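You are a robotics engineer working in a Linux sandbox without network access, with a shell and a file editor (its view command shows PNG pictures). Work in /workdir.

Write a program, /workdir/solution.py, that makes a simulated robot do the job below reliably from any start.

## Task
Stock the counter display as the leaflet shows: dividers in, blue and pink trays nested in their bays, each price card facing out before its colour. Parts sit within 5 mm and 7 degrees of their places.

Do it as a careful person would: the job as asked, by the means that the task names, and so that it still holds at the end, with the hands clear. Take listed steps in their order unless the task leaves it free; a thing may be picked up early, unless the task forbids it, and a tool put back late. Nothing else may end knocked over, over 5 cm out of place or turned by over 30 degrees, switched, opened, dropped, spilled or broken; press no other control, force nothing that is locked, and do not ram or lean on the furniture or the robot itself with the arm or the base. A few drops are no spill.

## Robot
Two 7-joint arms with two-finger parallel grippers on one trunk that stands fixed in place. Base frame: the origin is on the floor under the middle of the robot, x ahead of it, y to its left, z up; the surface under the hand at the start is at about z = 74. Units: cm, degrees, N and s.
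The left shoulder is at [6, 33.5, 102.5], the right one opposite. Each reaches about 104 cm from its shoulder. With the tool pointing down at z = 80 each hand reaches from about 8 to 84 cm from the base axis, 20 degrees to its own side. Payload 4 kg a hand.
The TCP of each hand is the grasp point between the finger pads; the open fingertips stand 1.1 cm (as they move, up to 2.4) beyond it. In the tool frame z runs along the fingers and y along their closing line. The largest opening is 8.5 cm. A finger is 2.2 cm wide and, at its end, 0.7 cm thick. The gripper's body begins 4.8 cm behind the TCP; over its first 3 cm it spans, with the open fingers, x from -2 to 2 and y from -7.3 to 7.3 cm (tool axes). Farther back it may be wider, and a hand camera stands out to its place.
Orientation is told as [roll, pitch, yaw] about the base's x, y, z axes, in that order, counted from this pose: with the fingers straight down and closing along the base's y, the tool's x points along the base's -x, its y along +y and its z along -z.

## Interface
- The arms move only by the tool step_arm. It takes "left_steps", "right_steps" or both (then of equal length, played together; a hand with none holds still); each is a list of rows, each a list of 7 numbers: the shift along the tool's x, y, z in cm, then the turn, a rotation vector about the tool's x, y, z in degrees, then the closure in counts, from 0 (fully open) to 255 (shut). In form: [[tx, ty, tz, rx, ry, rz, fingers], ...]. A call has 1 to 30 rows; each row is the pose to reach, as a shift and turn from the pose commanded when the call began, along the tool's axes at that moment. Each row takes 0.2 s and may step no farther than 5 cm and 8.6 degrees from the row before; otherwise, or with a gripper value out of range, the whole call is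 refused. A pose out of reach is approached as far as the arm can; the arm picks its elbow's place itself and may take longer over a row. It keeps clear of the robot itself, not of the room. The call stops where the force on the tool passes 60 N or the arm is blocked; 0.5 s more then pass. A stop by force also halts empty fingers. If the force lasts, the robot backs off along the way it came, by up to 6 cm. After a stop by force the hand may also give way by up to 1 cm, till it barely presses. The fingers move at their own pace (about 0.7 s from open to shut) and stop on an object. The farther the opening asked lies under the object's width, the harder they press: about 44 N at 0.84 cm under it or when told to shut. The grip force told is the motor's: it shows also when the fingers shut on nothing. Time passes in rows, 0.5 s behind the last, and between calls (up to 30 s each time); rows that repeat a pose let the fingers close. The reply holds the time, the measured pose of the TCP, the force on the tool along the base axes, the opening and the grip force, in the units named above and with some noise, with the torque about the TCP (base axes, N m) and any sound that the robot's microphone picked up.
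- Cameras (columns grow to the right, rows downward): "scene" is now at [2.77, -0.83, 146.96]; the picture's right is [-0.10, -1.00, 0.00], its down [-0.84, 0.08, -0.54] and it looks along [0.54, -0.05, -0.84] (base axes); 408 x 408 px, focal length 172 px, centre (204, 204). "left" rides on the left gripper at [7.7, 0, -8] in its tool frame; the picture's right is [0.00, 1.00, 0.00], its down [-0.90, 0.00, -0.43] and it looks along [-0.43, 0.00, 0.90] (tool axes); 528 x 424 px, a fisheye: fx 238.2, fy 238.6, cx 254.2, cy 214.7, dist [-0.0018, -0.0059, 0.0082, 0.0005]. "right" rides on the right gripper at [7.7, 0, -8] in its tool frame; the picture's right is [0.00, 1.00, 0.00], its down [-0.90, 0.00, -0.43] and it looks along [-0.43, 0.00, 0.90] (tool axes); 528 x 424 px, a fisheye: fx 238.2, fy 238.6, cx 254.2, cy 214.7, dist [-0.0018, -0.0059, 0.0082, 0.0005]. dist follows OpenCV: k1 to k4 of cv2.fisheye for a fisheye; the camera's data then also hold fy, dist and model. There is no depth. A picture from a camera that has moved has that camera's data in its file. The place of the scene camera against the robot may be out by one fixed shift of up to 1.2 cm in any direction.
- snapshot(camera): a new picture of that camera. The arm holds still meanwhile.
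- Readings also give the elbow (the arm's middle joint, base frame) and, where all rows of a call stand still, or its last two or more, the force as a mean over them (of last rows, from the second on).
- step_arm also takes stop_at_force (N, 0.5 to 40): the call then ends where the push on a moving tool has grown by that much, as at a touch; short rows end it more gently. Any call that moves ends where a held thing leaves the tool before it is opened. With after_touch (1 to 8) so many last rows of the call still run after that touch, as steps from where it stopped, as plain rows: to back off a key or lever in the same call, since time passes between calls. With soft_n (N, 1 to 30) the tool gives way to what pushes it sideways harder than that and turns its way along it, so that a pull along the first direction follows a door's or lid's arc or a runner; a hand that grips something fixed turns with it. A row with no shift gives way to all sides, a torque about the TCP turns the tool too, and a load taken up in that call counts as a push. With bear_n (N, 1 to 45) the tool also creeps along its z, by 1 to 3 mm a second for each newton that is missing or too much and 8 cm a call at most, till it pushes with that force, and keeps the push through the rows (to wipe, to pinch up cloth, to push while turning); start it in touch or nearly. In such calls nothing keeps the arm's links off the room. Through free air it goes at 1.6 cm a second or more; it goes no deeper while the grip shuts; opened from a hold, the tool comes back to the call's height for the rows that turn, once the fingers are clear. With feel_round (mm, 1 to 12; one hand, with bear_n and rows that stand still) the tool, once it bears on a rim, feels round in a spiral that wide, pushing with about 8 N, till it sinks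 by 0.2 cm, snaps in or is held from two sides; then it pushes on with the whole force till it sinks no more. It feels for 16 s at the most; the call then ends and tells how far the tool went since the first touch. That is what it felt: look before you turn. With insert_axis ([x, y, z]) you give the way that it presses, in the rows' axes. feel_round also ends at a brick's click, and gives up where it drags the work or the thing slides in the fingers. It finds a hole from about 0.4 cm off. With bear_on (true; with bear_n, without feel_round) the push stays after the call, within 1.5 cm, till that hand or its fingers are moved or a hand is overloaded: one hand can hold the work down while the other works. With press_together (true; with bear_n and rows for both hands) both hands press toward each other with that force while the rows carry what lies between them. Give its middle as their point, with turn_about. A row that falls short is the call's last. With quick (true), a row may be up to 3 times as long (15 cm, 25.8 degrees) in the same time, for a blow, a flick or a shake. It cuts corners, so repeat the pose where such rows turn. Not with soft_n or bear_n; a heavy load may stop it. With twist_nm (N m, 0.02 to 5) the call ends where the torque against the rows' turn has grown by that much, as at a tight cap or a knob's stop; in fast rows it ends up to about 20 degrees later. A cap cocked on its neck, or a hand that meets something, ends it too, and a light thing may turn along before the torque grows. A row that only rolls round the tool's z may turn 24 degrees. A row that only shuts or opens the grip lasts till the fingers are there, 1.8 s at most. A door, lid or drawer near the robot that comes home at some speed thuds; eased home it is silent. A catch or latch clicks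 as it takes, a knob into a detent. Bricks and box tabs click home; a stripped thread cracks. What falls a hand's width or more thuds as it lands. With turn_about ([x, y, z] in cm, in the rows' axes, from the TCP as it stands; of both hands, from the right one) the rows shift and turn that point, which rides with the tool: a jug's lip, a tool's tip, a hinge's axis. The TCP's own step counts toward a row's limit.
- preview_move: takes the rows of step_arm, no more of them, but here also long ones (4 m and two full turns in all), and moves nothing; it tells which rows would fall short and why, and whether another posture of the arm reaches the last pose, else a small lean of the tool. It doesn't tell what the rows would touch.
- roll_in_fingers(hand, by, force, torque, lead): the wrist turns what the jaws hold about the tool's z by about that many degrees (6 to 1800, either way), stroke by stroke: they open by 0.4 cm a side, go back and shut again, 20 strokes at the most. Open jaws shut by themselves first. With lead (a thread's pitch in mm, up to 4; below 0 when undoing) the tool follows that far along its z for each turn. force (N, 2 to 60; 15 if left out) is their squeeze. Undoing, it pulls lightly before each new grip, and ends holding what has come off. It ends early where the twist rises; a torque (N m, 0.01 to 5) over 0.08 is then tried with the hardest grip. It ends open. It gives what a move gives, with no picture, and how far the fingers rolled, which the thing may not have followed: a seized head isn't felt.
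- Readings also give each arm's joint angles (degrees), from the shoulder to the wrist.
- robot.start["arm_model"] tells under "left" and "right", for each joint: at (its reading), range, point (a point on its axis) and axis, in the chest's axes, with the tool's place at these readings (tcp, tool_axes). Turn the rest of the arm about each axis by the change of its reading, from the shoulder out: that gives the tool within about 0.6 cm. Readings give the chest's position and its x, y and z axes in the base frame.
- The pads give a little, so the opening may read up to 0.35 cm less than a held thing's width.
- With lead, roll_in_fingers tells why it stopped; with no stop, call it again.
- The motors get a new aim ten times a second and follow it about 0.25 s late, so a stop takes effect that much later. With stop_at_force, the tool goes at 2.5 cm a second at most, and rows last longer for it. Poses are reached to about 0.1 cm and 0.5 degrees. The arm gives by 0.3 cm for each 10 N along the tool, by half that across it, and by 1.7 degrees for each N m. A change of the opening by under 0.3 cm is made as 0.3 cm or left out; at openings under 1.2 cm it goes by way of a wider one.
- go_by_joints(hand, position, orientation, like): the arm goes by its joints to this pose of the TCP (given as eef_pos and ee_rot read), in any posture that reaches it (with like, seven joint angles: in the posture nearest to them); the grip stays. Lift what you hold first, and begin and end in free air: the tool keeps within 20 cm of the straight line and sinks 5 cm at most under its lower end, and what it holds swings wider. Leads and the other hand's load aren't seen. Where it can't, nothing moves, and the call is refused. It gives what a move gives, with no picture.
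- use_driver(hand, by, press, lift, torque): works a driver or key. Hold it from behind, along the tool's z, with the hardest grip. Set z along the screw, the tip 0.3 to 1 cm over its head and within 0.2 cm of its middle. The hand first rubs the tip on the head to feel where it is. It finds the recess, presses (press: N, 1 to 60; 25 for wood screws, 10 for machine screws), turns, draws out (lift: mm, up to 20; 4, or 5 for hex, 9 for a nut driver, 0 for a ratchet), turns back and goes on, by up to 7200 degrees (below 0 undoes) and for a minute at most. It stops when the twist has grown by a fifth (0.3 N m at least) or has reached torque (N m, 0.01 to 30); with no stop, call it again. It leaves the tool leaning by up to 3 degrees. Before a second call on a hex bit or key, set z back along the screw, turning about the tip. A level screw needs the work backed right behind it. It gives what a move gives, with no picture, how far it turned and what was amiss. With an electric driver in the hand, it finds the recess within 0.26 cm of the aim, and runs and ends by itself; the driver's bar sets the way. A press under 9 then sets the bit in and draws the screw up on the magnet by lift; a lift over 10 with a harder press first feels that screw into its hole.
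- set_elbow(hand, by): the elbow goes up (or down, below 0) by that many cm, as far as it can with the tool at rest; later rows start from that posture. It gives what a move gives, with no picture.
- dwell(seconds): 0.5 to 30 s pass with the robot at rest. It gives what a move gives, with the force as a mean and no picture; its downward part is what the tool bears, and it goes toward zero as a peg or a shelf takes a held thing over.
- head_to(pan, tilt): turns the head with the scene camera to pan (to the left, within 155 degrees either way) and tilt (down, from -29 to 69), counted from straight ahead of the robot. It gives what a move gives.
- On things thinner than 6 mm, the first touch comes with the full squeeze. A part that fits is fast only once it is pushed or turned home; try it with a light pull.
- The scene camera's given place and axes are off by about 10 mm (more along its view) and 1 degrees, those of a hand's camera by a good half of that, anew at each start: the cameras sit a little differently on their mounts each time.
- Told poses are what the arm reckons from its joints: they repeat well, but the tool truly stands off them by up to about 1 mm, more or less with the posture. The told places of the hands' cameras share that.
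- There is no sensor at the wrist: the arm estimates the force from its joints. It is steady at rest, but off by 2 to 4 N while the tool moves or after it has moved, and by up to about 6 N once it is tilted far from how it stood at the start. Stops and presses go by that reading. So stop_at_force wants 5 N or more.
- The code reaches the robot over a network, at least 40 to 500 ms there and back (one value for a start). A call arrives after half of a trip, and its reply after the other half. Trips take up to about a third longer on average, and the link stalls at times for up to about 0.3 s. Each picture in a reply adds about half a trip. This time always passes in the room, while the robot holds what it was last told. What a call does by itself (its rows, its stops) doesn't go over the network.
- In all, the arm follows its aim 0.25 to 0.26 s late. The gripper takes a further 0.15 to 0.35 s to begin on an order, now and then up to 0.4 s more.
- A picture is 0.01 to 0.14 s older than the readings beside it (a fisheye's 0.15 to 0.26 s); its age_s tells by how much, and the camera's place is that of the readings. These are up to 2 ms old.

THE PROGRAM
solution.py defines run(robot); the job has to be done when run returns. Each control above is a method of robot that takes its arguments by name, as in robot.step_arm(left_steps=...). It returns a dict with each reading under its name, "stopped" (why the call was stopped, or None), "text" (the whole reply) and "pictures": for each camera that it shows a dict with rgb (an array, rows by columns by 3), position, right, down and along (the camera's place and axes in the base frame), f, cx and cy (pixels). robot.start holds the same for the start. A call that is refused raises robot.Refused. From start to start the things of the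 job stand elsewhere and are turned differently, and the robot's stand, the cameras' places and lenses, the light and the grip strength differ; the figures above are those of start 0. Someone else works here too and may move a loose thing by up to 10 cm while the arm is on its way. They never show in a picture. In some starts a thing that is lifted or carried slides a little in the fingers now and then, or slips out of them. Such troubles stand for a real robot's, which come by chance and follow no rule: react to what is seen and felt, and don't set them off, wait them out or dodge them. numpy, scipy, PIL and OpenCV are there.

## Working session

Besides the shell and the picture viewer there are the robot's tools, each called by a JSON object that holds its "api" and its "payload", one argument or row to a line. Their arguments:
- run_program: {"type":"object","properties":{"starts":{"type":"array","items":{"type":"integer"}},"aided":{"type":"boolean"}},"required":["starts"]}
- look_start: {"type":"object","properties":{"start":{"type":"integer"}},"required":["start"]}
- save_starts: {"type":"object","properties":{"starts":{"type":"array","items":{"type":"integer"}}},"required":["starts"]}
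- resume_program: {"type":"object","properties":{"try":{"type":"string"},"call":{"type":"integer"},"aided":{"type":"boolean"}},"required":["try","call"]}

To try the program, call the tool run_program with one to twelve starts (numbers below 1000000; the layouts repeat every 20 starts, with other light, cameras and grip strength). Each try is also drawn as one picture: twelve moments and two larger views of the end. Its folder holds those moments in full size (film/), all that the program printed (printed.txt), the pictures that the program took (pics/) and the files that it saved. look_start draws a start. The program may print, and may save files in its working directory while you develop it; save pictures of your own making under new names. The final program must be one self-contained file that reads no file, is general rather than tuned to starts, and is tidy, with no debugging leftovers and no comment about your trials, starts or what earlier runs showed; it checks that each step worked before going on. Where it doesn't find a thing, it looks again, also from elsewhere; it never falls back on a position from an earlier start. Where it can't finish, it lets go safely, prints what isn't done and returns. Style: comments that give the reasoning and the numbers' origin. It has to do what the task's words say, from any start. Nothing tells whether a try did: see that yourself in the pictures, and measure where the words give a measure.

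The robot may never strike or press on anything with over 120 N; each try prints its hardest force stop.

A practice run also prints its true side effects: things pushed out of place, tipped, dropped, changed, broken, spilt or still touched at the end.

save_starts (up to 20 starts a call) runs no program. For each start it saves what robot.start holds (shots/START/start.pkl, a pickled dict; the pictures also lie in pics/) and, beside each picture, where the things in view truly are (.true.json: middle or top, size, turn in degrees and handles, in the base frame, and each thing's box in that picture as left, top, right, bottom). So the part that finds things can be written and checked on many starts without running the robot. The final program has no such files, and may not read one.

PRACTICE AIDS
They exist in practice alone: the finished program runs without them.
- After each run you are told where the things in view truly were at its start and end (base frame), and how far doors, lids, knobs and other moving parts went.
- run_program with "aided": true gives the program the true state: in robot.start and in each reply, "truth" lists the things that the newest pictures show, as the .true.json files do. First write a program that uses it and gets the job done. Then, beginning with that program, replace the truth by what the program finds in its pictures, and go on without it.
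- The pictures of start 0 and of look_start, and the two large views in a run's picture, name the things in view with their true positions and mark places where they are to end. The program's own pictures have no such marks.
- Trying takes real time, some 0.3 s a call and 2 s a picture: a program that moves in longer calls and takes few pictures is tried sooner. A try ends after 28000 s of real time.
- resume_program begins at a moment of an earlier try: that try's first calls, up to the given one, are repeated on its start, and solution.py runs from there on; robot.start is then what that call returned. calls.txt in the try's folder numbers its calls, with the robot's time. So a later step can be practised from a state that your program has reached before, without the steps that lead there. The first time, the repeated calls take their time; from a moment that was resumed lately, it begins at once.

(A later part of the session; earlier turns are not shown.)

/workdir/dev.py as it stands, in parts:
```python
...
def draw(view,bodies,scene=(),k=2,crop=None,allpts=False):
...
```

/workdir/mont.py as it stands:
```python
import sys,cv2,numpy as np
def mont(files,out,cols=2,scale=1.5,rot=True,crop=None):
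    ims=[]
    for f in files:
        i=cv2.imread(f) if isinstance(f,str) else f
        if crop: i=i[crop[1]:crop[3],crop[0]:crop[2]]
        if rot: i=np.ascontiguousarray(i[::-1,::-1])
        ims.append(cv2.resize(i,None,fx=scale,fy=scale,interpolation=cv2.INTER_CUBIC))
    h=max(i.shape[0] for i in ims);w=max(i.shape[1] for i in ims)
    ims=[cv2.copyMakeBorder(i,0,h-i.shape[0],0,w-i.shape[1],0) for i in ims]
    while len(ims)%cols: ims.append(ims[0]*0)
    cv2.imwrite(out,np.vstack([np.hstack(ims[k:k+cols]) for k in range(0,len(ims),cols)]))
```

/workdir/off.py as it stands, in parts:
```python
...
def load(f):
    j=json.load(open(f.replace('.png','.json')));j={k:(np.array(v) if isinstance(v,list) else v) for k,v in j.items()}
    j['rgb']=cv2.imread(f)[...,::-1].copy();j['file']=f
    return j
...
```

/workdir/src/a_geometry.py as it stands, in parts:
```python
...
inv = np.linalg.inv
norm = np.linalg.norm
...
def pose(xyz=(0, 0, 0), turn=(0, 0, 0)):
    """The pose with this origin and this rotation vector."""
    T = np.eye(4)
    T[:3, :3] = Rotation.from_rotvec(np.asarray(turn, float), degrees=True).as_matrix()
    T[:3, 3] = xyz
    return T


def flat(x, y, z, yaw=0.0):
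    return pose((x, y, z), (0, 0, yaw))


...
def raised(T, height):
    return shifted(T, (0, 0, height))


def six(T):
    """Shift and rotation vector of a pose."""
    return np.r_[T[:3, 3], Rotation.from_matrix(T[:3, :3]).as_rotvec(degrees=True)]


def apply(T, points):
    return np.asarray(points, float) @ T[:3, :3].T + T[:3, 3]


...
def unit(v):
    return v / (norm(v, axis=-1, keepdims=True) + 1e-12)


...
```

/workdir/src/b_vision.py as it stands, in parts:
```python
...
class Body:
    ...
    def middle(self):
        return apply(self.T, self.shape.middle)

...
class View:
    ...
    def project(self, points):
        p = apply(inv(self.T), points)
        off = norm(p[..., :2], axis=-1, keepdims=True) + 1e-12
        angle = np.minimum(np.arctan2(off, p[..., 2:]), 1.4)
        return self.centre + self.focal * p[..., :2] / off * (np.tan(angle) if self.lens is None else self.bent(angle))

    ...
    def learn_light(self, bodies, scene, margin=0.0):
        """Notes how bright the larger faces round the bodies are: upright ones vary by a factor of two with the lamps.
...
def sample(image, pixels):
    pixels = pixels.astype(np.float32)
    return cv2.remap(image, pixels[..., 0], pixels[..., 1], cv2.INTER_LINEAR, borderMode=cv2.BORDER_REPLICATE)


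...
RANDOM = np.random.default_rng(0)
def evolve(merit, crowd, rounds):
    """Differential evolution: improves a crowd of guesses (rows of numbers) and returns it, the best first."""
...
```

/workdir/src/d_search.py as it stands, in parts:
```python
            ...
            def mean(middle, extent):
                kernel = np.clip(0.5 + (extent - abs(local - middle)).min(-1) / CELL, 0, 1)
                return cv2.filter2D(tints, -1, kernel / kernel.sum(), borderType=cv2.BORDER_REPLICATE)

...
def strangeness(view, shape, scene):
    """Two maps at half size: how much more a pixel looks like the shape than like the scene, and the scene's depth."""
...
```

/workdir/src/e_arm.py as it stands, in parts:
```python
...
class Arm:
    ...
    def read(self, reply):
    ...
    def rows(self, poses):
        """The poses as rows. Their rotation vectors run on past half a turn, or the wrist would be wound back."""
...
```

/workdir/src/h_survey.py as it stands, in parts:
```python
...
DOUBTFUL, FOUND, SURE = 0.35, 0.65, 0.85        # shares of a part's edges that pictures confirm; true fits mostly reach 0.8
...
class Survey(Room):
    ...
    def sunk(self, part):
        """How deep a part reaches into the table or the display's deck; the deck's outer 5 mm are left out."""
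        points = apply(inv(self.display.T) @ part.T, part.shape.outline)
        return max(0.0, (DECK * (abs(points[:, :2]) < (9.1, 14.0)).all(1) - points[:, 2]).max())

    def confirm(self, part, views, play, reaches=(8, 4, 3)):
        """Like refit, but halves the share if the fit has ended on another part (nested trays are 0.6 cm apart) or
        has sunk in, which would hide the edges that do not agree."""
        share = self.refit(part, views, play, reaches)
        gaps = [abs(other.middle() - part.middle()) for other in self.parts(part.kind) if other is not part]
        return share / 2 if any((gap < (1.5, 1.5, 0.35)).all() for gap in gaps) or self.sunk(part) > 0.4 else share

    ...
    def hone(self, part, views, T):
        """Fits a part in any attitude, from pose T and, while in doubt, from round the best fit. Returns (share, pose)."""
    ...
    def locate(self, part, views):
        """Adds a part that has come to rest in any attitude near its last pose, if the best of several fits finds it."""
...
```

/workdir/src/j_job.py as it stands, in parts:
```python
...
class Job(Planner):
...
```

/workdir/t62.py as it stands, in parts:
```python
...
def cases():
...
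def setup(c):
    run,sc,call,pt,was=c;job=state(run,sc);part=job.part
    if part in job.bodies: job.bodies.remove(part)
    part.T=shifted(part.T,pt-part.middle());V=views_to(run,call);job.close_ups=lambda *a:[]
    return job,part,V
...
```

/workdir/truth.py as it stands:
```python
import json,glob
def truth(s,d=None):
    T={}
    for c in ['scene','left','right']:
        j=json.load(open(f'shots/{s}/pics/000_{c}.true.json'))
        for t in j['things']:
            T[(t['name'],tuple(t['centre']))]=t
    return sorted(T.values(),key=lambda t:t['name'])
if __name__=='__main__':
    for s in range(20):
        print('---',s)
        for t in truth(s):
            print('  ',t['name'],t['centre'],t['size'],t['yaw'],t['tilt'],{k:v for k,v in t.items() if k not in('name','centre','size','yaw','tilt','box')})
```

```bash
cd /workdir && cat > v1.py <<'E'
def tumbled(views, shape, scene, point):
    maps = [strangeness(view, shape, scene) for view in views]
    sizes = np.array([ConvexHull(solid.corners).area for solid in shape.solids])
    plates = RANDOM.choice(shape.solids, 150, p=sizes / sizes.sum())
    inside = [RANDOM.dirichlet([0.3] * len(plate.corners)) @ plate.corners - shape.middle for plate in plates]
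    normals = [np.linalg.svd(plate.corners - plate.centre)[2][2] for plate in plates]

    def cover(points, normals=None):
        gains = []
        for view, (gain, depth) in zip(views, maps):
            pixels, rays = (view.project(points) - 0.5) / 2, points - view.T[:3, 3]
            hidden = norm(rays, axis=-1) > sample(depth, pixels) + 0.3
            facing = 1 if normals is None else 0.15 + abs((unit(rays) * normals).sum(-1))
            gains.append(np.where(hidden, -0.1, sample(gain, pixels)) * facing)
        return np.mean(gains, axis=0)

    def merit(rows):
        turns = Rotation.from_rotvec(rows[:, 3:], degrees=True).as_matrix().transpose(0, 2, 1)
        return cover(inside @ turns + rows[:, None, :3], normals @ turns).mean(1)

    cloud = point + RANDOM.uniform((-16, -16, 0), (16, 16, 8), (200, 200, 3))
    weight = cover(cloud).ravel().clip(0.01) ** 4
    middles = RANDOM.choice(cloud.reshape(-1, 3), 200, p=weight / weight.sum())
    best = evolve(merit, np.hstack([middles, RANDOM.uniform(-130, 130, (200, 3))]), 100)[0]
    return pose(best[:3], best[3:]) @ pose(-shape.middle)
E
export OMP_NUM_THREADS=1 OPENBLAS_NUM_THREADS=1; L='[4,5,6,7,9,10,11,12,13,14,19,26]'; (python3 t62.py "$L" > a.txt 2>&1 & python3 t62.py "$L" v1.py > b.txt 2>&1; wait); paste a.txt b.txt
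```

```text
4 027_start205 89 divider [0.93 0.92 0.92 0.93 0.88] 4	4 027_start205 89 divider [0.81 0.81 0.8  0.81 0.81] 9
5 027_start205 128 divider [0.59 0.53 0.51 0.81 0.86] 8	5 027_start205 128 divider [0.92 0.92 0.91 0.91 0.91] 2
6 027_start205 215 divider [0.68 0.82 0.61 0.61 0.6 ] 8	6 027_start205 215 divider [0.96 0.93 0.86 0.9  0.88] 3
7 027_start205 303 divider [0.51 0.6  0.59 0.59 0.51] 5	7 027_start205 303 divider [0.98 0.96 0.96 0.96 0.98] 5
9 027_start217 254 divider [0.91 0.8  0.88 0.88 0.86] 5	9 027_start217 254 divider [0.72 0.54 0.58 0.71 0.57] 7
10 027_start217 388 divider [0.55 0.55 0.34 0.56 0.55] 6	10 027_start217 388 divider [0.53 0.47 0.33 0.57 0.54] 6
11 028_start205 89 divider [0.91 0.75 0.91 0.89 0.7 ] 6	11 028_start205 89 divider [0.74 0.7  0.75 0.75 0.76] 9
12 028_start205 236 divider [0.78 0.32 0.33 0.25 0.8 ] 4	12 028_start205 236 divider [0.77 0.79 0.78 0.79 0.7 ] 7
13 028_start205 359 divider [0.61 0.53 0.53 0.77 0.26] 7	13 028_start205 359 divider [0.74 0.69 0.75 0.4  0.87] 8
14 028_start205 434 divider [0.93 0.97 0.93 0.98 0.97] 4	14 028_start205 434 divider [0.97 0.98 0.71 0.97 0.97] 5
19 028_start217 90 divider [0.79 0.79 0.79 0.65 0.72] 8	19 028_start217 90 divider [0.64 0.47 0.24 0.57 0.29] 5
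26 029_start406 146 divider [0.17 0.25 0.18 0.17 0.24] 3	26 029_start406 146 divider [0.53 0.85 0.68 0.64 0.62] 7
```

```bash
cd /workdir && cat > t63.py <<'E'
from t62 import *
import t62
C=cases();old=tumbled;exec(open('v1.py').read());new=tumbled
def err(part,T,G):
    best=None
    for f in (np.eye(4),part.kind.flip):
        for z in (0,180):
            g=G@f@flat(0,0,0,z);m=part.shape.middle;d=six(inv(T@pose(m))@g@pose(m))
            if best is None or norm(d[3:])<norm(best[3:]): best=d
    return best
for i in eval(sys.argv[1]):
    res=[];gs=[]
    for k in range(8):
        job,part,V=setup(C[i]);g=(old,new)[k%2](V,part.shape,job.bodies,np.array([*part.T[:2,3],job.table]));gs.append(g)
        a=job.hone(part,V,g);res+=[a,job.hone(part,V,a[1]@part.kind.flip)]
    s,T=max(res,key=lambda e:e[0]);pickle.dump((s,T),open(f'v/gt{i}.pkl','wb'))
    print('--',i,C[i][0],round(s,2),apply(T,part.shape.middle),T[2,:3])
    for k in (0,2,1,3): print('   ',('old','new')[k%2],err(part,T,gs[k]).round(1),round(res[2*k][0],2),round(res[2*k+1][0],2),flush=True)
    part.T=T
    for v in V: v.learn_light([part],[part,*job.bodies])
    mont([draw(v,[part],job.bodies,k=2,crop=(part.middle(),150)) for v in V],f'v/gt{i}.png',cols=3,scale=1)
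E
export OMP_NUM_THREADS=1 OPENBLAS_NUM_THREADS=1; (python3 t63.py "[4,5,6,7,9,10]" > a.txt 2>&1 & python3 t63.py "[11,12,13,14,19,26]" > b.txt 2>&1; wait); cat a.txt b.txt; python3 -c "
import cv2,numpy as np
I=[cv2.imread(f'v/gt{i}.png') for i in [4,5,6,7,9,10,11,12,13,14,19,26]]
cv2.imwrite('v/gts.png',np.vstack([np.hstack(I[k:k+2]) for k in range(0,12,2)]))"
```

```text
-- 4 027_start205 0.93 [41.151 -9.293 77.381] [ 0.223  0.92  -0.323]
    old [ 1.1  0.4  0.7 29.   0.7  4.8] 0.93 0.82
    old [ 0.   0.   0.7 31.3 -2.3  5.4] 0.93 0.82
    new [-0.7 -0.6 -0.  -1.7 -1.5 -1.8] 0.79 0.8
    new [  1.2  -0.2   0.2 -14.3  -0.9  -1. ] 0.79 0.81
-- 5 027_start205 0.91 [ 52.192 -13.88   77.614] [-0.049  0.983  0.175]
    old [-0.3  0.7  0.9 73.5 -4.  -2.2] 0.9 0.74
    old [  1.    0.4   0.8 -87.2  15.2 -17.6] 0.43 0.51
    new [ 0.1 -0.3  0.2 -7.7 -0.9 -1. ] 0.91 0.77
    new [-2.  -0.2  0.2 -2.6 -2.  -6.1] 0.9 0.73
-- 6 027_start205 0.96 [ 38.468 -10.242  76.873] [0.283 0.959 0.032]
    old [  0.9   1.7  -0.2 -78.8  -8.    3.6] 0.67 0.69
    old [ 0.6  0.1  0.1 76.2 -5.   7.2] 0.13 0.43
    new [-0.4 -0.1  0.1  1.   0.1 -7.2] 0.92 0.62
    new [-0.1 -0.1  0.2  5.9 -0.1 -7.8] 0.93 0.41
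-- 7 027_start205 0.99 [ 48.474 -35.031  74.499] [-0.003  0.997 -0.078]
    old [ 0.4  1.6 -0.3 87.6  5.8 -6.8] 0.66 0.22
    old [  0.3   1.9   0.  -88.3  -0.6   1.6] 0.59 0.31
    new [ 0.5  0.2 -0.2 -0.7 -0.1 -0.6] 0.75 0.96
    new [ 0.6  0.5 -0.5  3.  -1.9 -1. ] 0.35 0.99
-- 9 027_start217 0.89 [ 32.763 -10.484  74.88 ] [-0.02   0.99  -0.137]
    old [-1.5  1.2 -1.1 46.9 14.9  1.6] 0.43 0.57
    old [-1.8  1.  -0.7 49.1  3.3  1.4] 0.89 0.81
    new [ -2.1  -0.5   0.3 -30.2  -0.8   1.3] 0.88 0.8
    new [ -3.1  -0.6  -0.4 -36.3  -6.4  -2.7] 0.67 0.55
-- 10 027_start217 0.58 [ 7.749 34.437 83.393] [-1.    -0.016  0.002]
    old [ -0.2  -0.9  -1.   28.9 -18.2  -6.9] 0.55 0.48
    old [  1.6  -0.8  -0.5  19.4 -27.7 -17.1] 0.29 0.58
    new [  0.2  -1.4   1.6 -56.2  17.7  39.8] 0.32 0.55
    new [  0.3  -0.5   0.6 -61.8  11.3  22.8] 0.47 0.52
-- 11 028_start205 0.92 [41.305 -9.831 77.259] [ 0.264  0.913 -0.311]
    old [ 0.7  0.2  0.7 38.9 -1.2  1.5] 0.92 0.74
    old [ 0.7  0.3  0.6 35.7 -0.1  5.6] 0.67 0.74
    new [  1.9  -0.5   0.2 -18.7  -2.1  -9. ] 0.7 0.75
    new [  0.3  -0.2   0.  -15.9  -4.1  -6.9] 0.41 0.77
-- 12 028_start205 0.79 [41.107 -9.847 76.738] [ 0.234 -0.964  0.129]
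    old [-3.9  0.1 -0.3 47.7 11.7  4.6] 0.62 0.62
    old [-4.6 -1.   0.4 60.8 16.1  8.4] 0.25 0.28
    new [-4.8  0.1  0.2 12.2 -1.   1.6] 0.32 0.78
    new [-4.5  0.   0.  11.6  0.3  5.1] 0.31 0.72
-- 13 028_start205 0.92 [ 39.973 -10.297  76.947] [ 0.235  0.923 -0.303]
    old [ 0.5  0.5  0.3 74.  -3.2  1.6] 0.52 0.92
    old [ 0.   0.1  0.  67.6 -6.1  0.4] 0.23 0.54
    new [  0.8  -0.2   0.3 -15.   -4.7  -6.5] 0.4 0.79
    new [  0.2  -0.3   0.3 -12.6  -2.5  -5.1] 0.41 0.39
-- 14 028_start205 0.98 [ 39.992 -12.181  76.103] [-0.005  0.58  -0.814]
    old [-1.3 -0.  -1.3 11.7  8.1  4. ] 0.62 0.97
    old [-1.2 -0.1  0.1  5.9  1.7 -0.7] 0.93 0.4
    new [ -1.9  -1.5   0.7 -52.3   4.    3.5] 0.57 0.59
    new [ -0.5  -1.6   0.9 -57.8   0.2   0.8] 0.72 0.61
-- 19 028_start217 0.79 [ 32.072 -10.925  76.597] [-0.001 -0.01   1.   ]
    old [-0.8  0.1 -0.6  8.7  6.  -0.7] 0.6 0.64
    old [ 1.1  0.5 -0.7  0.1 -0.3 -0.9] 0.58 0.79
    new [-0.8  0.9 -2.9 45.2  8.1  1.2] 0.24 0.74
    new [-0.7 -1.2 -1.9 84.7  1.1 -1.9] 0.38 0.64
-- 26 029_start406 0.86 [58.584 13.788 77.53 ] [-0.097 -0.988 -0.121]
    old [ -6.2   0.4   0.1 -45.4  31.3 -40.5] 0.13 0.22
    old [ -5.7  -0.5  -0.3 -47.2  23.2 -37.8] 0.24 0.19
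    new [ -2.4  -0.4  -0.1 -19.6  -0.8  -1.8] 0.7 0.86
    new [-3.3  0.3  0.4 18.1 -0.2  1.8] 0.58 0.59
```

View /workdir/v/gts.png

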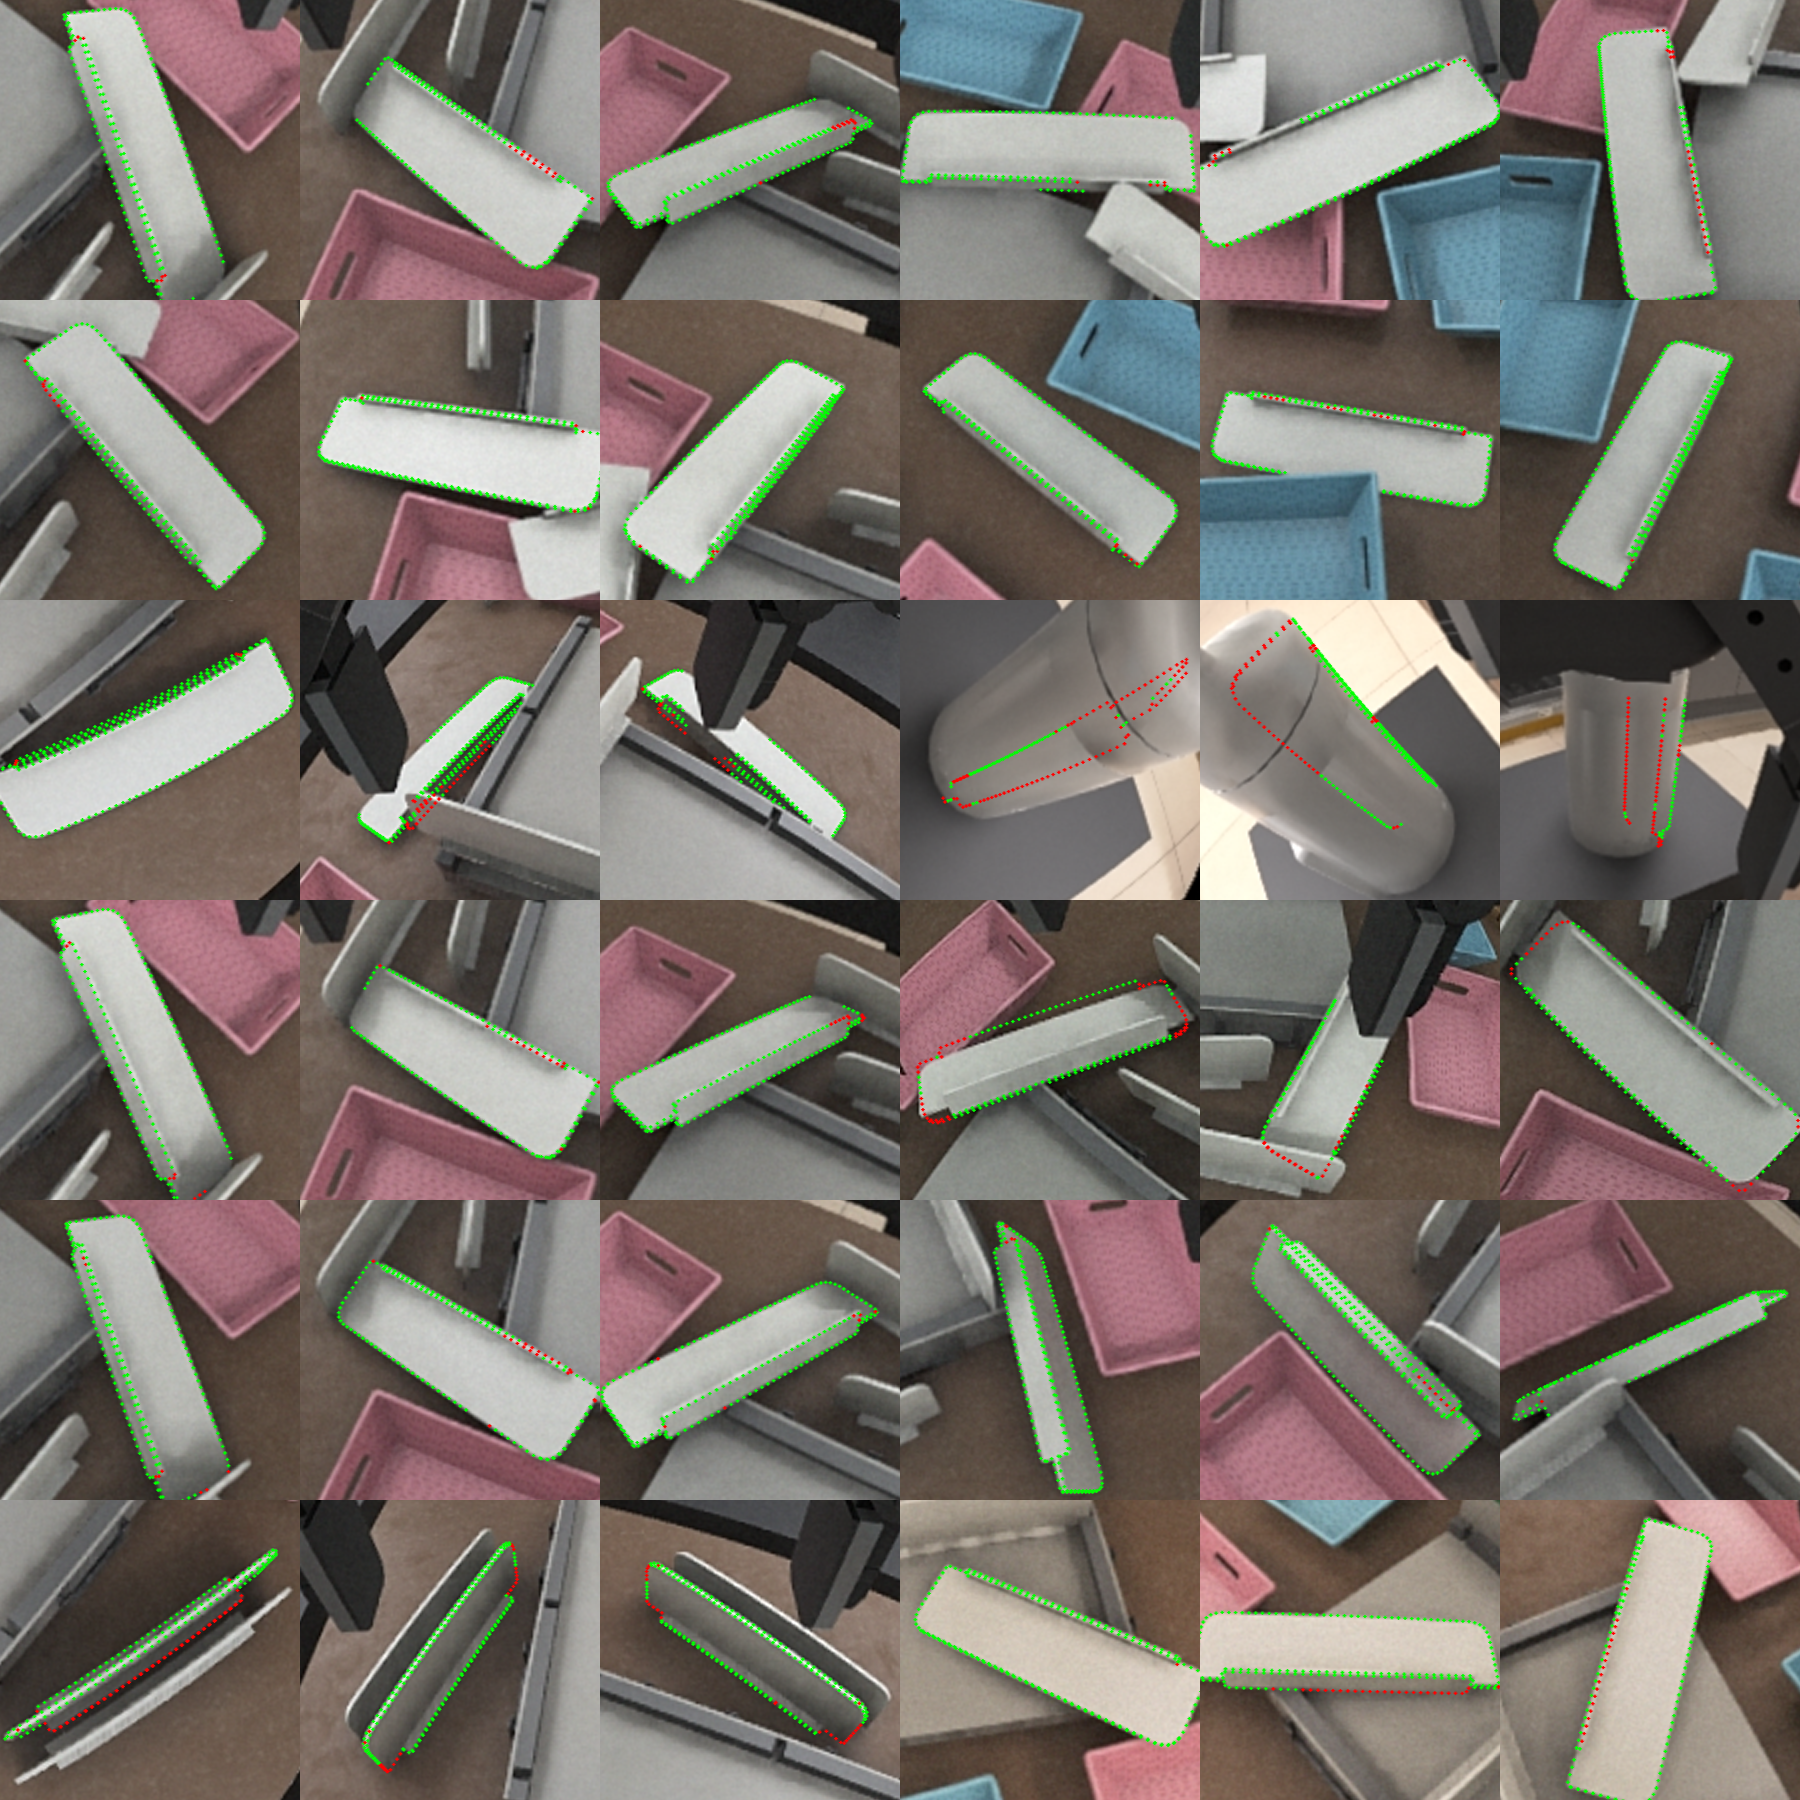

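```bash
cd /workdir && cat > t64.py <<'E'
from t62 import *
C=cases()
for f in sys.argv[2:]: exec(open(f).read())
tot=0
for i in eval(sys.argv[1]):
    s,T=pickle.load(open(f'v/gt{11 if i==12 else i}.pkl','rb'));out='';t=time.time()
    for k in range(4):
        job,part,V=setup(C[i]);job.locate(part,V);mid=apply(T,part.shape.middle) if i!=12 else np.array([40.9,-9.84,77.13])
        ok=norm(part.middle()-mid)<0.4 and part.T[:3,2]@T[:3,2]>0.99
        out+='-' if part not in job.bodies else 'Y' if ok else 'w'
    tot+=out.count('Y');print(i,out,round((time.time()-t)/4),end=' | ',flush=True)
print('total',tot)
E
cat > v2.py <<'E'
def tumbled(views, shape, scene, point):
    maps = [strangeness(view, shape, scene) for view in views]
    sizes = np.array([ConvexHull(solid.corners).area for solid in shape.solids])
    plates = RANDOM.choice(shape.solids, 150, p=sizes / sizes.sum())
    inside = [RANDOM.dirichlet([1 / len(plate.corners)] * len(plate.corners)) @ plate.corners - shape.middle for plate in plates]
    normals = [np.linalg.svd(plate.corners - plate.centre)[2][2] for plate in plates]

    def cover(points, normals=None):
        gains = []
        for view, (gain, depth) in zip(views, maps):
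            pixels, rays = (view.project(points) - 0.5) / 2, points - view.T[:3, 3]
            hidden = norm(rays, axis=-1) > sample(depth, pixels) + 0.3
            facing = 1 if normals is None else BIAS + abs((unit(rays) * normals).sum(-1))
            gains.append(np.where(hidden, -0.1, sample(gain, pixels)) * facing)
        return np.mean(gains, axis=0)

    def merit(rows):
        turns = Rotation.from_rotvec(rows[:, 3:], degrees=True).as_matrix().transpose(0, 2, 1)
        return cover(inside @ turns + rows[:, None, :3], normals @ turns).mean(1)

    cloud = point + RANDOM.uniform((-16, -16, 0), (16, 16, 8), (200, 200, 3))
    weight = cover(cloud).ravel().clip(0.01) ** 4
    middles = RANDOM.choice(cloud.reshape(-1, 3), 200, p=weight / weight.sum())
    best = evolve(merit, np.hstack([middles, RANDOM.uniform(-130, 130, (200, 3))]), 100)[0]
    return pose(best[:3], best[3:]) @ pose(-shape.middle)
BIAS=0.5
E
cat > v3.py <<'E'
def hone(self, part, views, T):
        share, middle = 0.0, part.shape.middle
        for tries, guess in enumerate([np.zeros(6), *RANDOM.normal(size=(12, 6)) * (1.2,0.5,0.5,15,4,4)]):
            part.T = T @ pose(middle + guess[:3], guess[3:]) @ pose(-middle)
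            part.T = raised(part.T, self.sunk(part))
            found = self.confirm(part, views, (1,0.5,0.5,10,4,4), (12, 6, 3))
            if found > share:
                share, T = found, part.T
            if share > SURE or (share < DOUBTFUL and tries > 1):
                break
        return share, T
Job.hone=hone
E
export OMP_NUM_THREADS=1 OPENBLAS_NUM_THREADS=1; L='[4,5,6,7,9,11,12,13,14,19,26]'; (timeout 570 python3 t64.py "$L" v2.py > a.txt 2>&1 & timeout 570 python3 t64.py "$L" v2.py v3.py > b.txt 2>&1; wait); cat a.txt; echo; cat b.txt
```

```text
4 YYYY 8 | 5 ---w 23 | 6 YYw- 15 | 7 ---w 19 | 9 YYYY 8 | 11 Y--- 15 | 12 wYwY 17 | 13 YYwY 24 | 14 YYYY 5 | 
4 YYYY 9 | 5 YYYY 6 | 6 YYYY 8 | 7 YwYY 16 | 9 YYYY 9 | 11 YY-w 14 | 12 wwww 21 | 13 YYYY 12 | 14 YYYY 5 | 19 -YYY 27 | 
```

```bash
cd /workdir && echo "BIAS=0.15" > v4.py && export OMP_NUM_THREADS=1 OPENBLAS_NUM_THREADS=1; L='[26,4,5,6,7,9,11,12,13,14,19]'; (python3 t64.py "$L" v2.py v3.py v4.py > a.txt 2>&1 & python3 t64.py "$L" v1.py v3.py > b.txt 2>&1; wait); cat a.txt; echo; cat b.txt
```

```text
26 Y--Y 12 | 4 YYYY 7 | 5 YYYY 9 | 6 YYYY 7 | 7 YYYY 15 | 9 YYYY 6 | 11 w-ww 10 | 12 wwYY 19 | 13 Y-Yw 22 | 14 YYYY 5 | 19 YYYY 29 | total 34

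26 Y--Y 12 | 4 YYYY 6 | 5 YYYY 9 | 6 YYYY 7 | 7 YYYY 14 | 9 YYYY 6 | 11 w-ww 10 | 12 wwYY 19 | 13 Y-Yw 21 | 14 YYYY 5 | 19 YYYY 28 | total 34
```

```bash
cd /workdir && sed -i 's/for f in sys.argv\[2:\]: exec(open(f).read())/import dev\nfor f in sys.argv[2:]: exec(open(f).read(),dev.__dict__)/' t64.py && export OMP_NUM_THREADS=1 OPENBLAS_NUM_THREADS=1; L='[26,4,5,6,7,9,11,12,13,14,19]'; (python3 t64.py "$L" v2.py v3.py v4.py > a.txt 2>&1 & python3 t64.py "$L" v2.py v3.py > b.txt 2>&1; wait); cat a.txt; echo; cat b.txt
```

```text
26 YYYY 13 | 4 YwYY 11 | 5 YYYY 6 | 6 YYYY 7 | 7 YYYY 4 | 9 YYYY 5 | 11 YY-w 17 | 12 Ywww 30 | 13 Yw-Y 21 | 14 YYYY 5 | 19 YYYY 20 | total 36

26 YYYY 19 | 4 YYwY 8 | 5 YYYY 6 | 6 YYYY 7 | 7 YYYY 4 | 9 YYYY 9 | 11 --ww 16 | 12 Ywww 25 | 13 -Y-Y 15 | 14 YYYY 5 | 19 wYYw 24 | total 32
```

```bash
cd /workdir && cat > t65.py <<'E'
from t62 import *
import dev
C=cases()
for f in sys.argv[2:]: exec(open(f).read(),dev.__dict__)
i=int(sys.argv[1]);s,T=pickle.load(open(f'v/gt{i}.pkl','rb'))
def err(part,G):
    best=None
    for k,f in enumerate((np.eye(4),part.kind.flip)):
        for z in (0,180):
            g=G@f@flat(0,0,0,z);m=part.shape.middle;d=six(inv(T@pose(m))@g@pose(m))
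            if best is None or norm(d[3:])<norm(best[1][3:]): best=k,d
    return ('same','FLIP')[best[0]],best[1].round(1)
h=Job.hone
def hone(s,part,V,G):
    r=h(s,part,V,G);print('  ',*err(part,G),'->',round(r[0],2),*err(part,r[1]));return r
Job.hone=hone
for k in range(3):
    job,part,V=setup(C[i]);job.locate(part,V);print(part in job.bodies)
part.T=T
for k in range(4):
    job,part,V=setup(C[i]);part.T=T;print('from truth',job.confirm(part,V,(1,0.5,0.5,10,4,4),(12,6,3)),err(part,part.T),job.sunk(part))
E
export OMP_NUM_THREADS=1; (python3 t65.py 11 v2.py v3.py v4.py > a.txt 2>&1 & python3 t65.py 13 v2.py v3.py v4.py > b.txt 2>&1; wait); cat a.txt; echo; cat b.txt
```

```text
   same [-0.2 -0.6  0.5  3.4 -0.3 -3. ] -> 0.69 same [  1.6  -0.9   0.2 -23.1   0.1   0. ]
   FLIP [  1.6  -0.9   0.2 -23.1   0.1   0. ] -> 0.74 FLIP [ -0.2  -0.5   0.1 -14.6   0.   -0.5]
   FLIP [  2.9  -2.7  -3.1  71.1 -11.6 -12.3] -> 0.27 FLIP [ 4.1  0.3 -3.7 73.2  1.6  0.7]
   same [ 4.1  0.3 -3.7 73.2  1.6  0.7] -> 0.33 same [ 3.6  1.  -3.4 73.   0.5 -0. ]
   same [ 0.6 -0.3  0.2 -0.1 -0.2 -0.1] -> 0.82 same [-0.  -0.   0.  -0.   0.1  0.2]
   FLIP [-0.  -0.   0.  -0.   0.1  0.2] -> 0.76 FLIP [ -0.3  -0.6   0.2 -14.5  -0.1  -0.7]
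   same [ 0.4 -0.   0.1  1.6  2.1  2.3] -> 0.91 same [-0.  -0.  -0.  -0.4 -0.   0. ]
   FLIP [-0.  -0.  -0.  -0.4 -0.   0. ] -> 0.75 FLIP [ -0.2  -0.5   0.1 -13.4   0.1  -0.3]
   same [-0.  -0.  -0.  -0.4 -0.   0. ] -> 0.68 same [  1.3  -0.9   0.1 -23.5   0.1   0.1]
True
   same [ 0.1 -0.2 -0.3 -0.7  2.6  1.5] -> 0.68 same [ -0.1  -0.5  -0.2 -21.4   0.2   0.3]
   FLIP [ -0.1  -0.5  -0.2 -21.4   0.2   0.3] -> 0.6 FLIP [ 2.5 -0.6 -0.1 -5.6 -0.2 -1.1]
   FLIP [  2.9  -2.7  -3.1  71.1 -11.6 -12.3] -> 0.23 FLIP [  3.6  -0.4  -3.4  75.  -12.3  -4.7]
   same [  3.6  -0.4  -3.4  75.  -12.3  -4.7] -> 0.34 same [  2.1   0.5  -2.7  66.7 -16.9  -7.5]
   same [ 0.1 -0.5  0.2 -8.9  1.9  2.9] -> 0.91 same [-0.  -0.  -0.  -0.4  0.   0. ]
   FLIP [-0.  -0.  -0.  -0.4  0.   0. ] -> 0.74 FLIP [ -0.2  -0.5   0.1 -13.9  -0.   -0.7]
   same [-0.  -0.  -0.  -0.4  0.   0. ] -> 0.9 same [-0. -0.  0. -0.  0.  0.]
True
   same [ 0.1 -0.3  0.  -0.9  1.   1.8] -> 0.67 same [ -0.1  -0.5  -0.3 -21.2   0.2   0.3]
   FLIP [ -0.1  -0.5  -0.3 -21.2   0.2   0.3] -> 0.75 FLIP [ -0.2  -0.5   0.1 -11.9   0.   -0.4]
   FLIP [  2.9  -2.7  -3.1  71.1 -11.6 -12.3] -> 0.23 FLIP [  3.7  -0.4  -3.4  74.6 -12.4  -4.8]
   same [  3.7  -0.4  -3.4  74.6 -12.4  -4.8] -> 0.3 same [  4.3   0.2  -2.9  73.7 -14.8  -6.1]
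   same [ 0.  -0.3  0.2  4.3  1.7  0.2] -> 0.87 same [-0.   0.1 -0.1  0.3 -0.4 -0.5]
   FLIP [-0.   0.1 -0.1  0.3 -0.4 -0.5] -> 0.74 FLIP [ -0.2  -0.5   0.1 -14.1   0.   -0.6]
   same [-0.   0.1 -0.1  0.3 -0.4 -0.5] -> 0.71 same [ -0.1  -0.5  -0.2 -20.8   0.2   0.3]
True
from truth 0.40119250425894376 ('same', array([ -0.1,  -0.8,   0.1, -22.2,  -0. ,   0. ])) 0.47967763394816654
from truth 0.399830220713073 ('same', array([ -0.1,  -0.8,   0.1, -22.3,  -0. ,   0.1])) 0.49375751225255726
from truth 0.40221088435374147 ('same', array([ -0.1,  -0.8,   0.1, -22.3,  -0. ,   0. ])) 0.4954851779353793
from truth 0.4008547008547009 ('same', array([ -0.1,  -0.8,   0.1, -22.3,  -0. ,   0.1])) 0.4966577859674315

   same [0.  0.  0.  2.7 1.1 0.4] -> 0.69 same [ -0.1  -0.3  -0.3 -19.5  -0.1  -0.2]
   FLIP [ -0.1  -0.3  -0.3 -19.5  -0.1  -0.2] -> 0.6 FLIP [  2.4  -0.9   0.3 -12.2   0.2  -0.3]
   same [  0.1  -0.7  -0.2 -14.7   2.7  -2. ] -> 0.51 same [ -0.    1.1  -0.7 -57.6  -0.1   0.9]
   FLIP [ -0.    1.1  -0.7 -57.6  -0.1   0.9] -> 0.61 FLIP [  1.6  -0.8   0.2 -11.    0.1  -0.3]
   same [-0.  -0.4  0.1 -8.5  1.4  1.5] -> 0.92 same [-0.   0.  -0.   0.3  0.  -0. ]
   FLIP [-0.   0.  -0.   0.3  0.  -0. ] -> 0.77 FLIP [ -0.   -0.3  -0.1 -15.3   0.3   0.7]
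   same [-0.   0.  -0.   0.3  0.  -0. ] -> 0.9 same [-0.  -0.  -0.  -0.4 -0.  -0. ]
True
   same [-0.2 -0.1  0.   1.   0.4  1.3] -> 0.93 same [-0.  -0.1 -0.  -1.5  0.   0.1]
   FLIP [-0.  -0.1 -0.  -1.5  0.   0.1] -> 0.7 FLIP [ -0.1  -0.3   0.  -14.7   0.1   0.1]
   same [-0.  -0.1 -0.  -1.5  0.   0.1] -> 0.91 same [-0.  -0.   0.  -0.7  0.   0. ]
True
   same [-0.1 -0.6  0.  -1.1  0.7 -1.5] -> 0.7 same [ -0.1  -0.5  -0.1 -21.1   0.3   0.6]
   FLIP [ -0.1  -0.5  -0.1 -21.1   0.3   0.6] -> 0.62 FLIP [ -0.1   0.1  -0.1 -38.4  -0.2  -0.2]
   same [  0.1  -0.7  -0.2 -14.7   2.7  -2. ] -> 0.69 same [ -0.1  -0.3  -0.3 -19.5   0.   -0. ]
   FLIP [ -0.1  -0.3  -0.3 -19.5   0.   -0. ] -> 0.73 FLIP [ -0.1  -0.4  -0.  -10.8   0.1   0.2]
   same [  0.3  -1.2  -0.3 -21.6   4.7  -2.9] -> 0.77 same [ -0.1  -0.5  -0.1 -20.6   0.5   1. ]
   FLIP [ -0.1  -0.5  -0.1 -20.6   0.5   1. ] -> 0.79 FLIP [ -0.1  -0.5   0.2 -14.1  -0.1  -0.3]
   same [ 0.1 -0.1 -0.1  0.5  1.1  0.9] -> 0.73 same [ -0.2  -0.6  -0.1 -23.4  -0.9  -1.7]
   FLIP [ -0.2  -0.6  -0.1 -23.4  -0.9  -1.7] -> 0.75 FLIP [ -0.1  -0.3  -0.  -11.6  -0.   -0.4]
   FLIP [ -0.1  -0.5   0.2 -14.1  -0.1  -0.3] -> 0.78 FLIP [ -0.1  -0.5   0.1 -12.7  -0.1  -0.3]
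True
from truth 0.38346456692913383 ('same', array([ -0.1,  -0.6,  -0.1, -20.8,   0.6,   1.2])) 0.43263144866404835
from truth 0.3843594009983361 ('same', array([ -0.1,  -0.7,  -0. , -21.4,   0.4,   1. ])) 0.5724930938977026
from truth 0.38380281690140844 ('same', array([ -0.1,  -0.6,  -0.1, -20.9,   0.5,   1. ])) 0.44770227922468075
from truth 0.38352745424292845 ('same', array([ -0.1,  -0.7,  -0. , -21.4,   0.4,   1. ])) 0.574096887588309
```

```bash
cd /workdir && cat > v5.py <<'E'
def hone(self, part, views, T):
        share, middle = 0.0, part.shape.middle
        for tries, guess in enumerate([*np.zeros((2, 6)), *RANDOM.normal(size=(10, 6)) * (1,0.5,0.5,12,4,4)]):
            part.T = T @ pose(middle + guess[:3], guess[3:]) @ pose(-middle)
            part.T = raised(part.T, self.sunk(part))
            found = self.confirm(part, views, (1,0.5,0.5,12,4,4), (12, 6, 3) if tries % 2 else (5, 5, 4, 3))
            if found > share:
                share, T = found, part.T
            if share > SURE or (share < DOUBTFUL and tries > 2):
                break
        return share, T
Job.hone=hone
E
export OMP_NUM_THREADS=1 OPENBLAS_NUM_THREADS=1; (python3 t64.py "[26,4,5,6,7,9,11,12,13,14,19]" v2.py v5.py v4.py > a.txt 2>&1 & (for i in 0 2 3 15 16 17 18 20 21 22 23 24 25 27; do :; done; cat > t66.py <<'E'
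from t62 import *
C=cases()
import dev
for f in sys.argv[2:]: exec(open(f).read(),dev.__dict__)
for i in eval(sys.argv[1]):
    m=re.search(r'located (.*) \[(.*)\] up \[(.*?)\]',C[i][4]);mid=np.array(m.group(2).split(),float);up=np.array(m.group(3).split(),float);out='';t=time.time()
    for k in range(3):
        job,part,V=setup(C[i]);job.locate(part,V)
        out+='-' if part not in job.bodies else 'Y' if norm(part.middle()-mid)<0.4 and abs(part.T[2,2]-up[2])<0.1 and (part.kind not in job.cards or abs(part.T[2,0]-up[0])<0.2) else 'w'
    print(i,m.group(1),out,round((time.time()-t)/3),end=' | ',flush=True)
E
python3 t66.py "[0,2,15,16,17,18,20,21,22,23,24,25,27]" v2.py v5.py v4.py > b.txt 2>&1); wait); cat a.txt; echo; cat b.txt
```

```text
26 YYYY 5 | 4 YYYY 6 | 5 YYYY 6 | 6 YYYY 6 | 7 YYYY 5 | 9 YYYY 5 | 11 YYYY 6 | 12 YYYY 10 | 13 YYYY 5 | 14 YYYY 9 | 19 Ywww 22 | total 41

0 pink card YYY 2 | 2 blue card YYY 2 | 15 blue tray YYY 6 | 16 pink tray YYY 8 | 17 blue tray YYY 6 | 18 pink tray YYY 6 | 20 pink card YYY 3 | 21 pink card YYY 2 | 22 pink tray YYY 5 | 23 pink tray YYY 5 | 24 blue tray YYY 5 | 25 blue card YYY 2 | 27 blue tray YYY 5 | 
```

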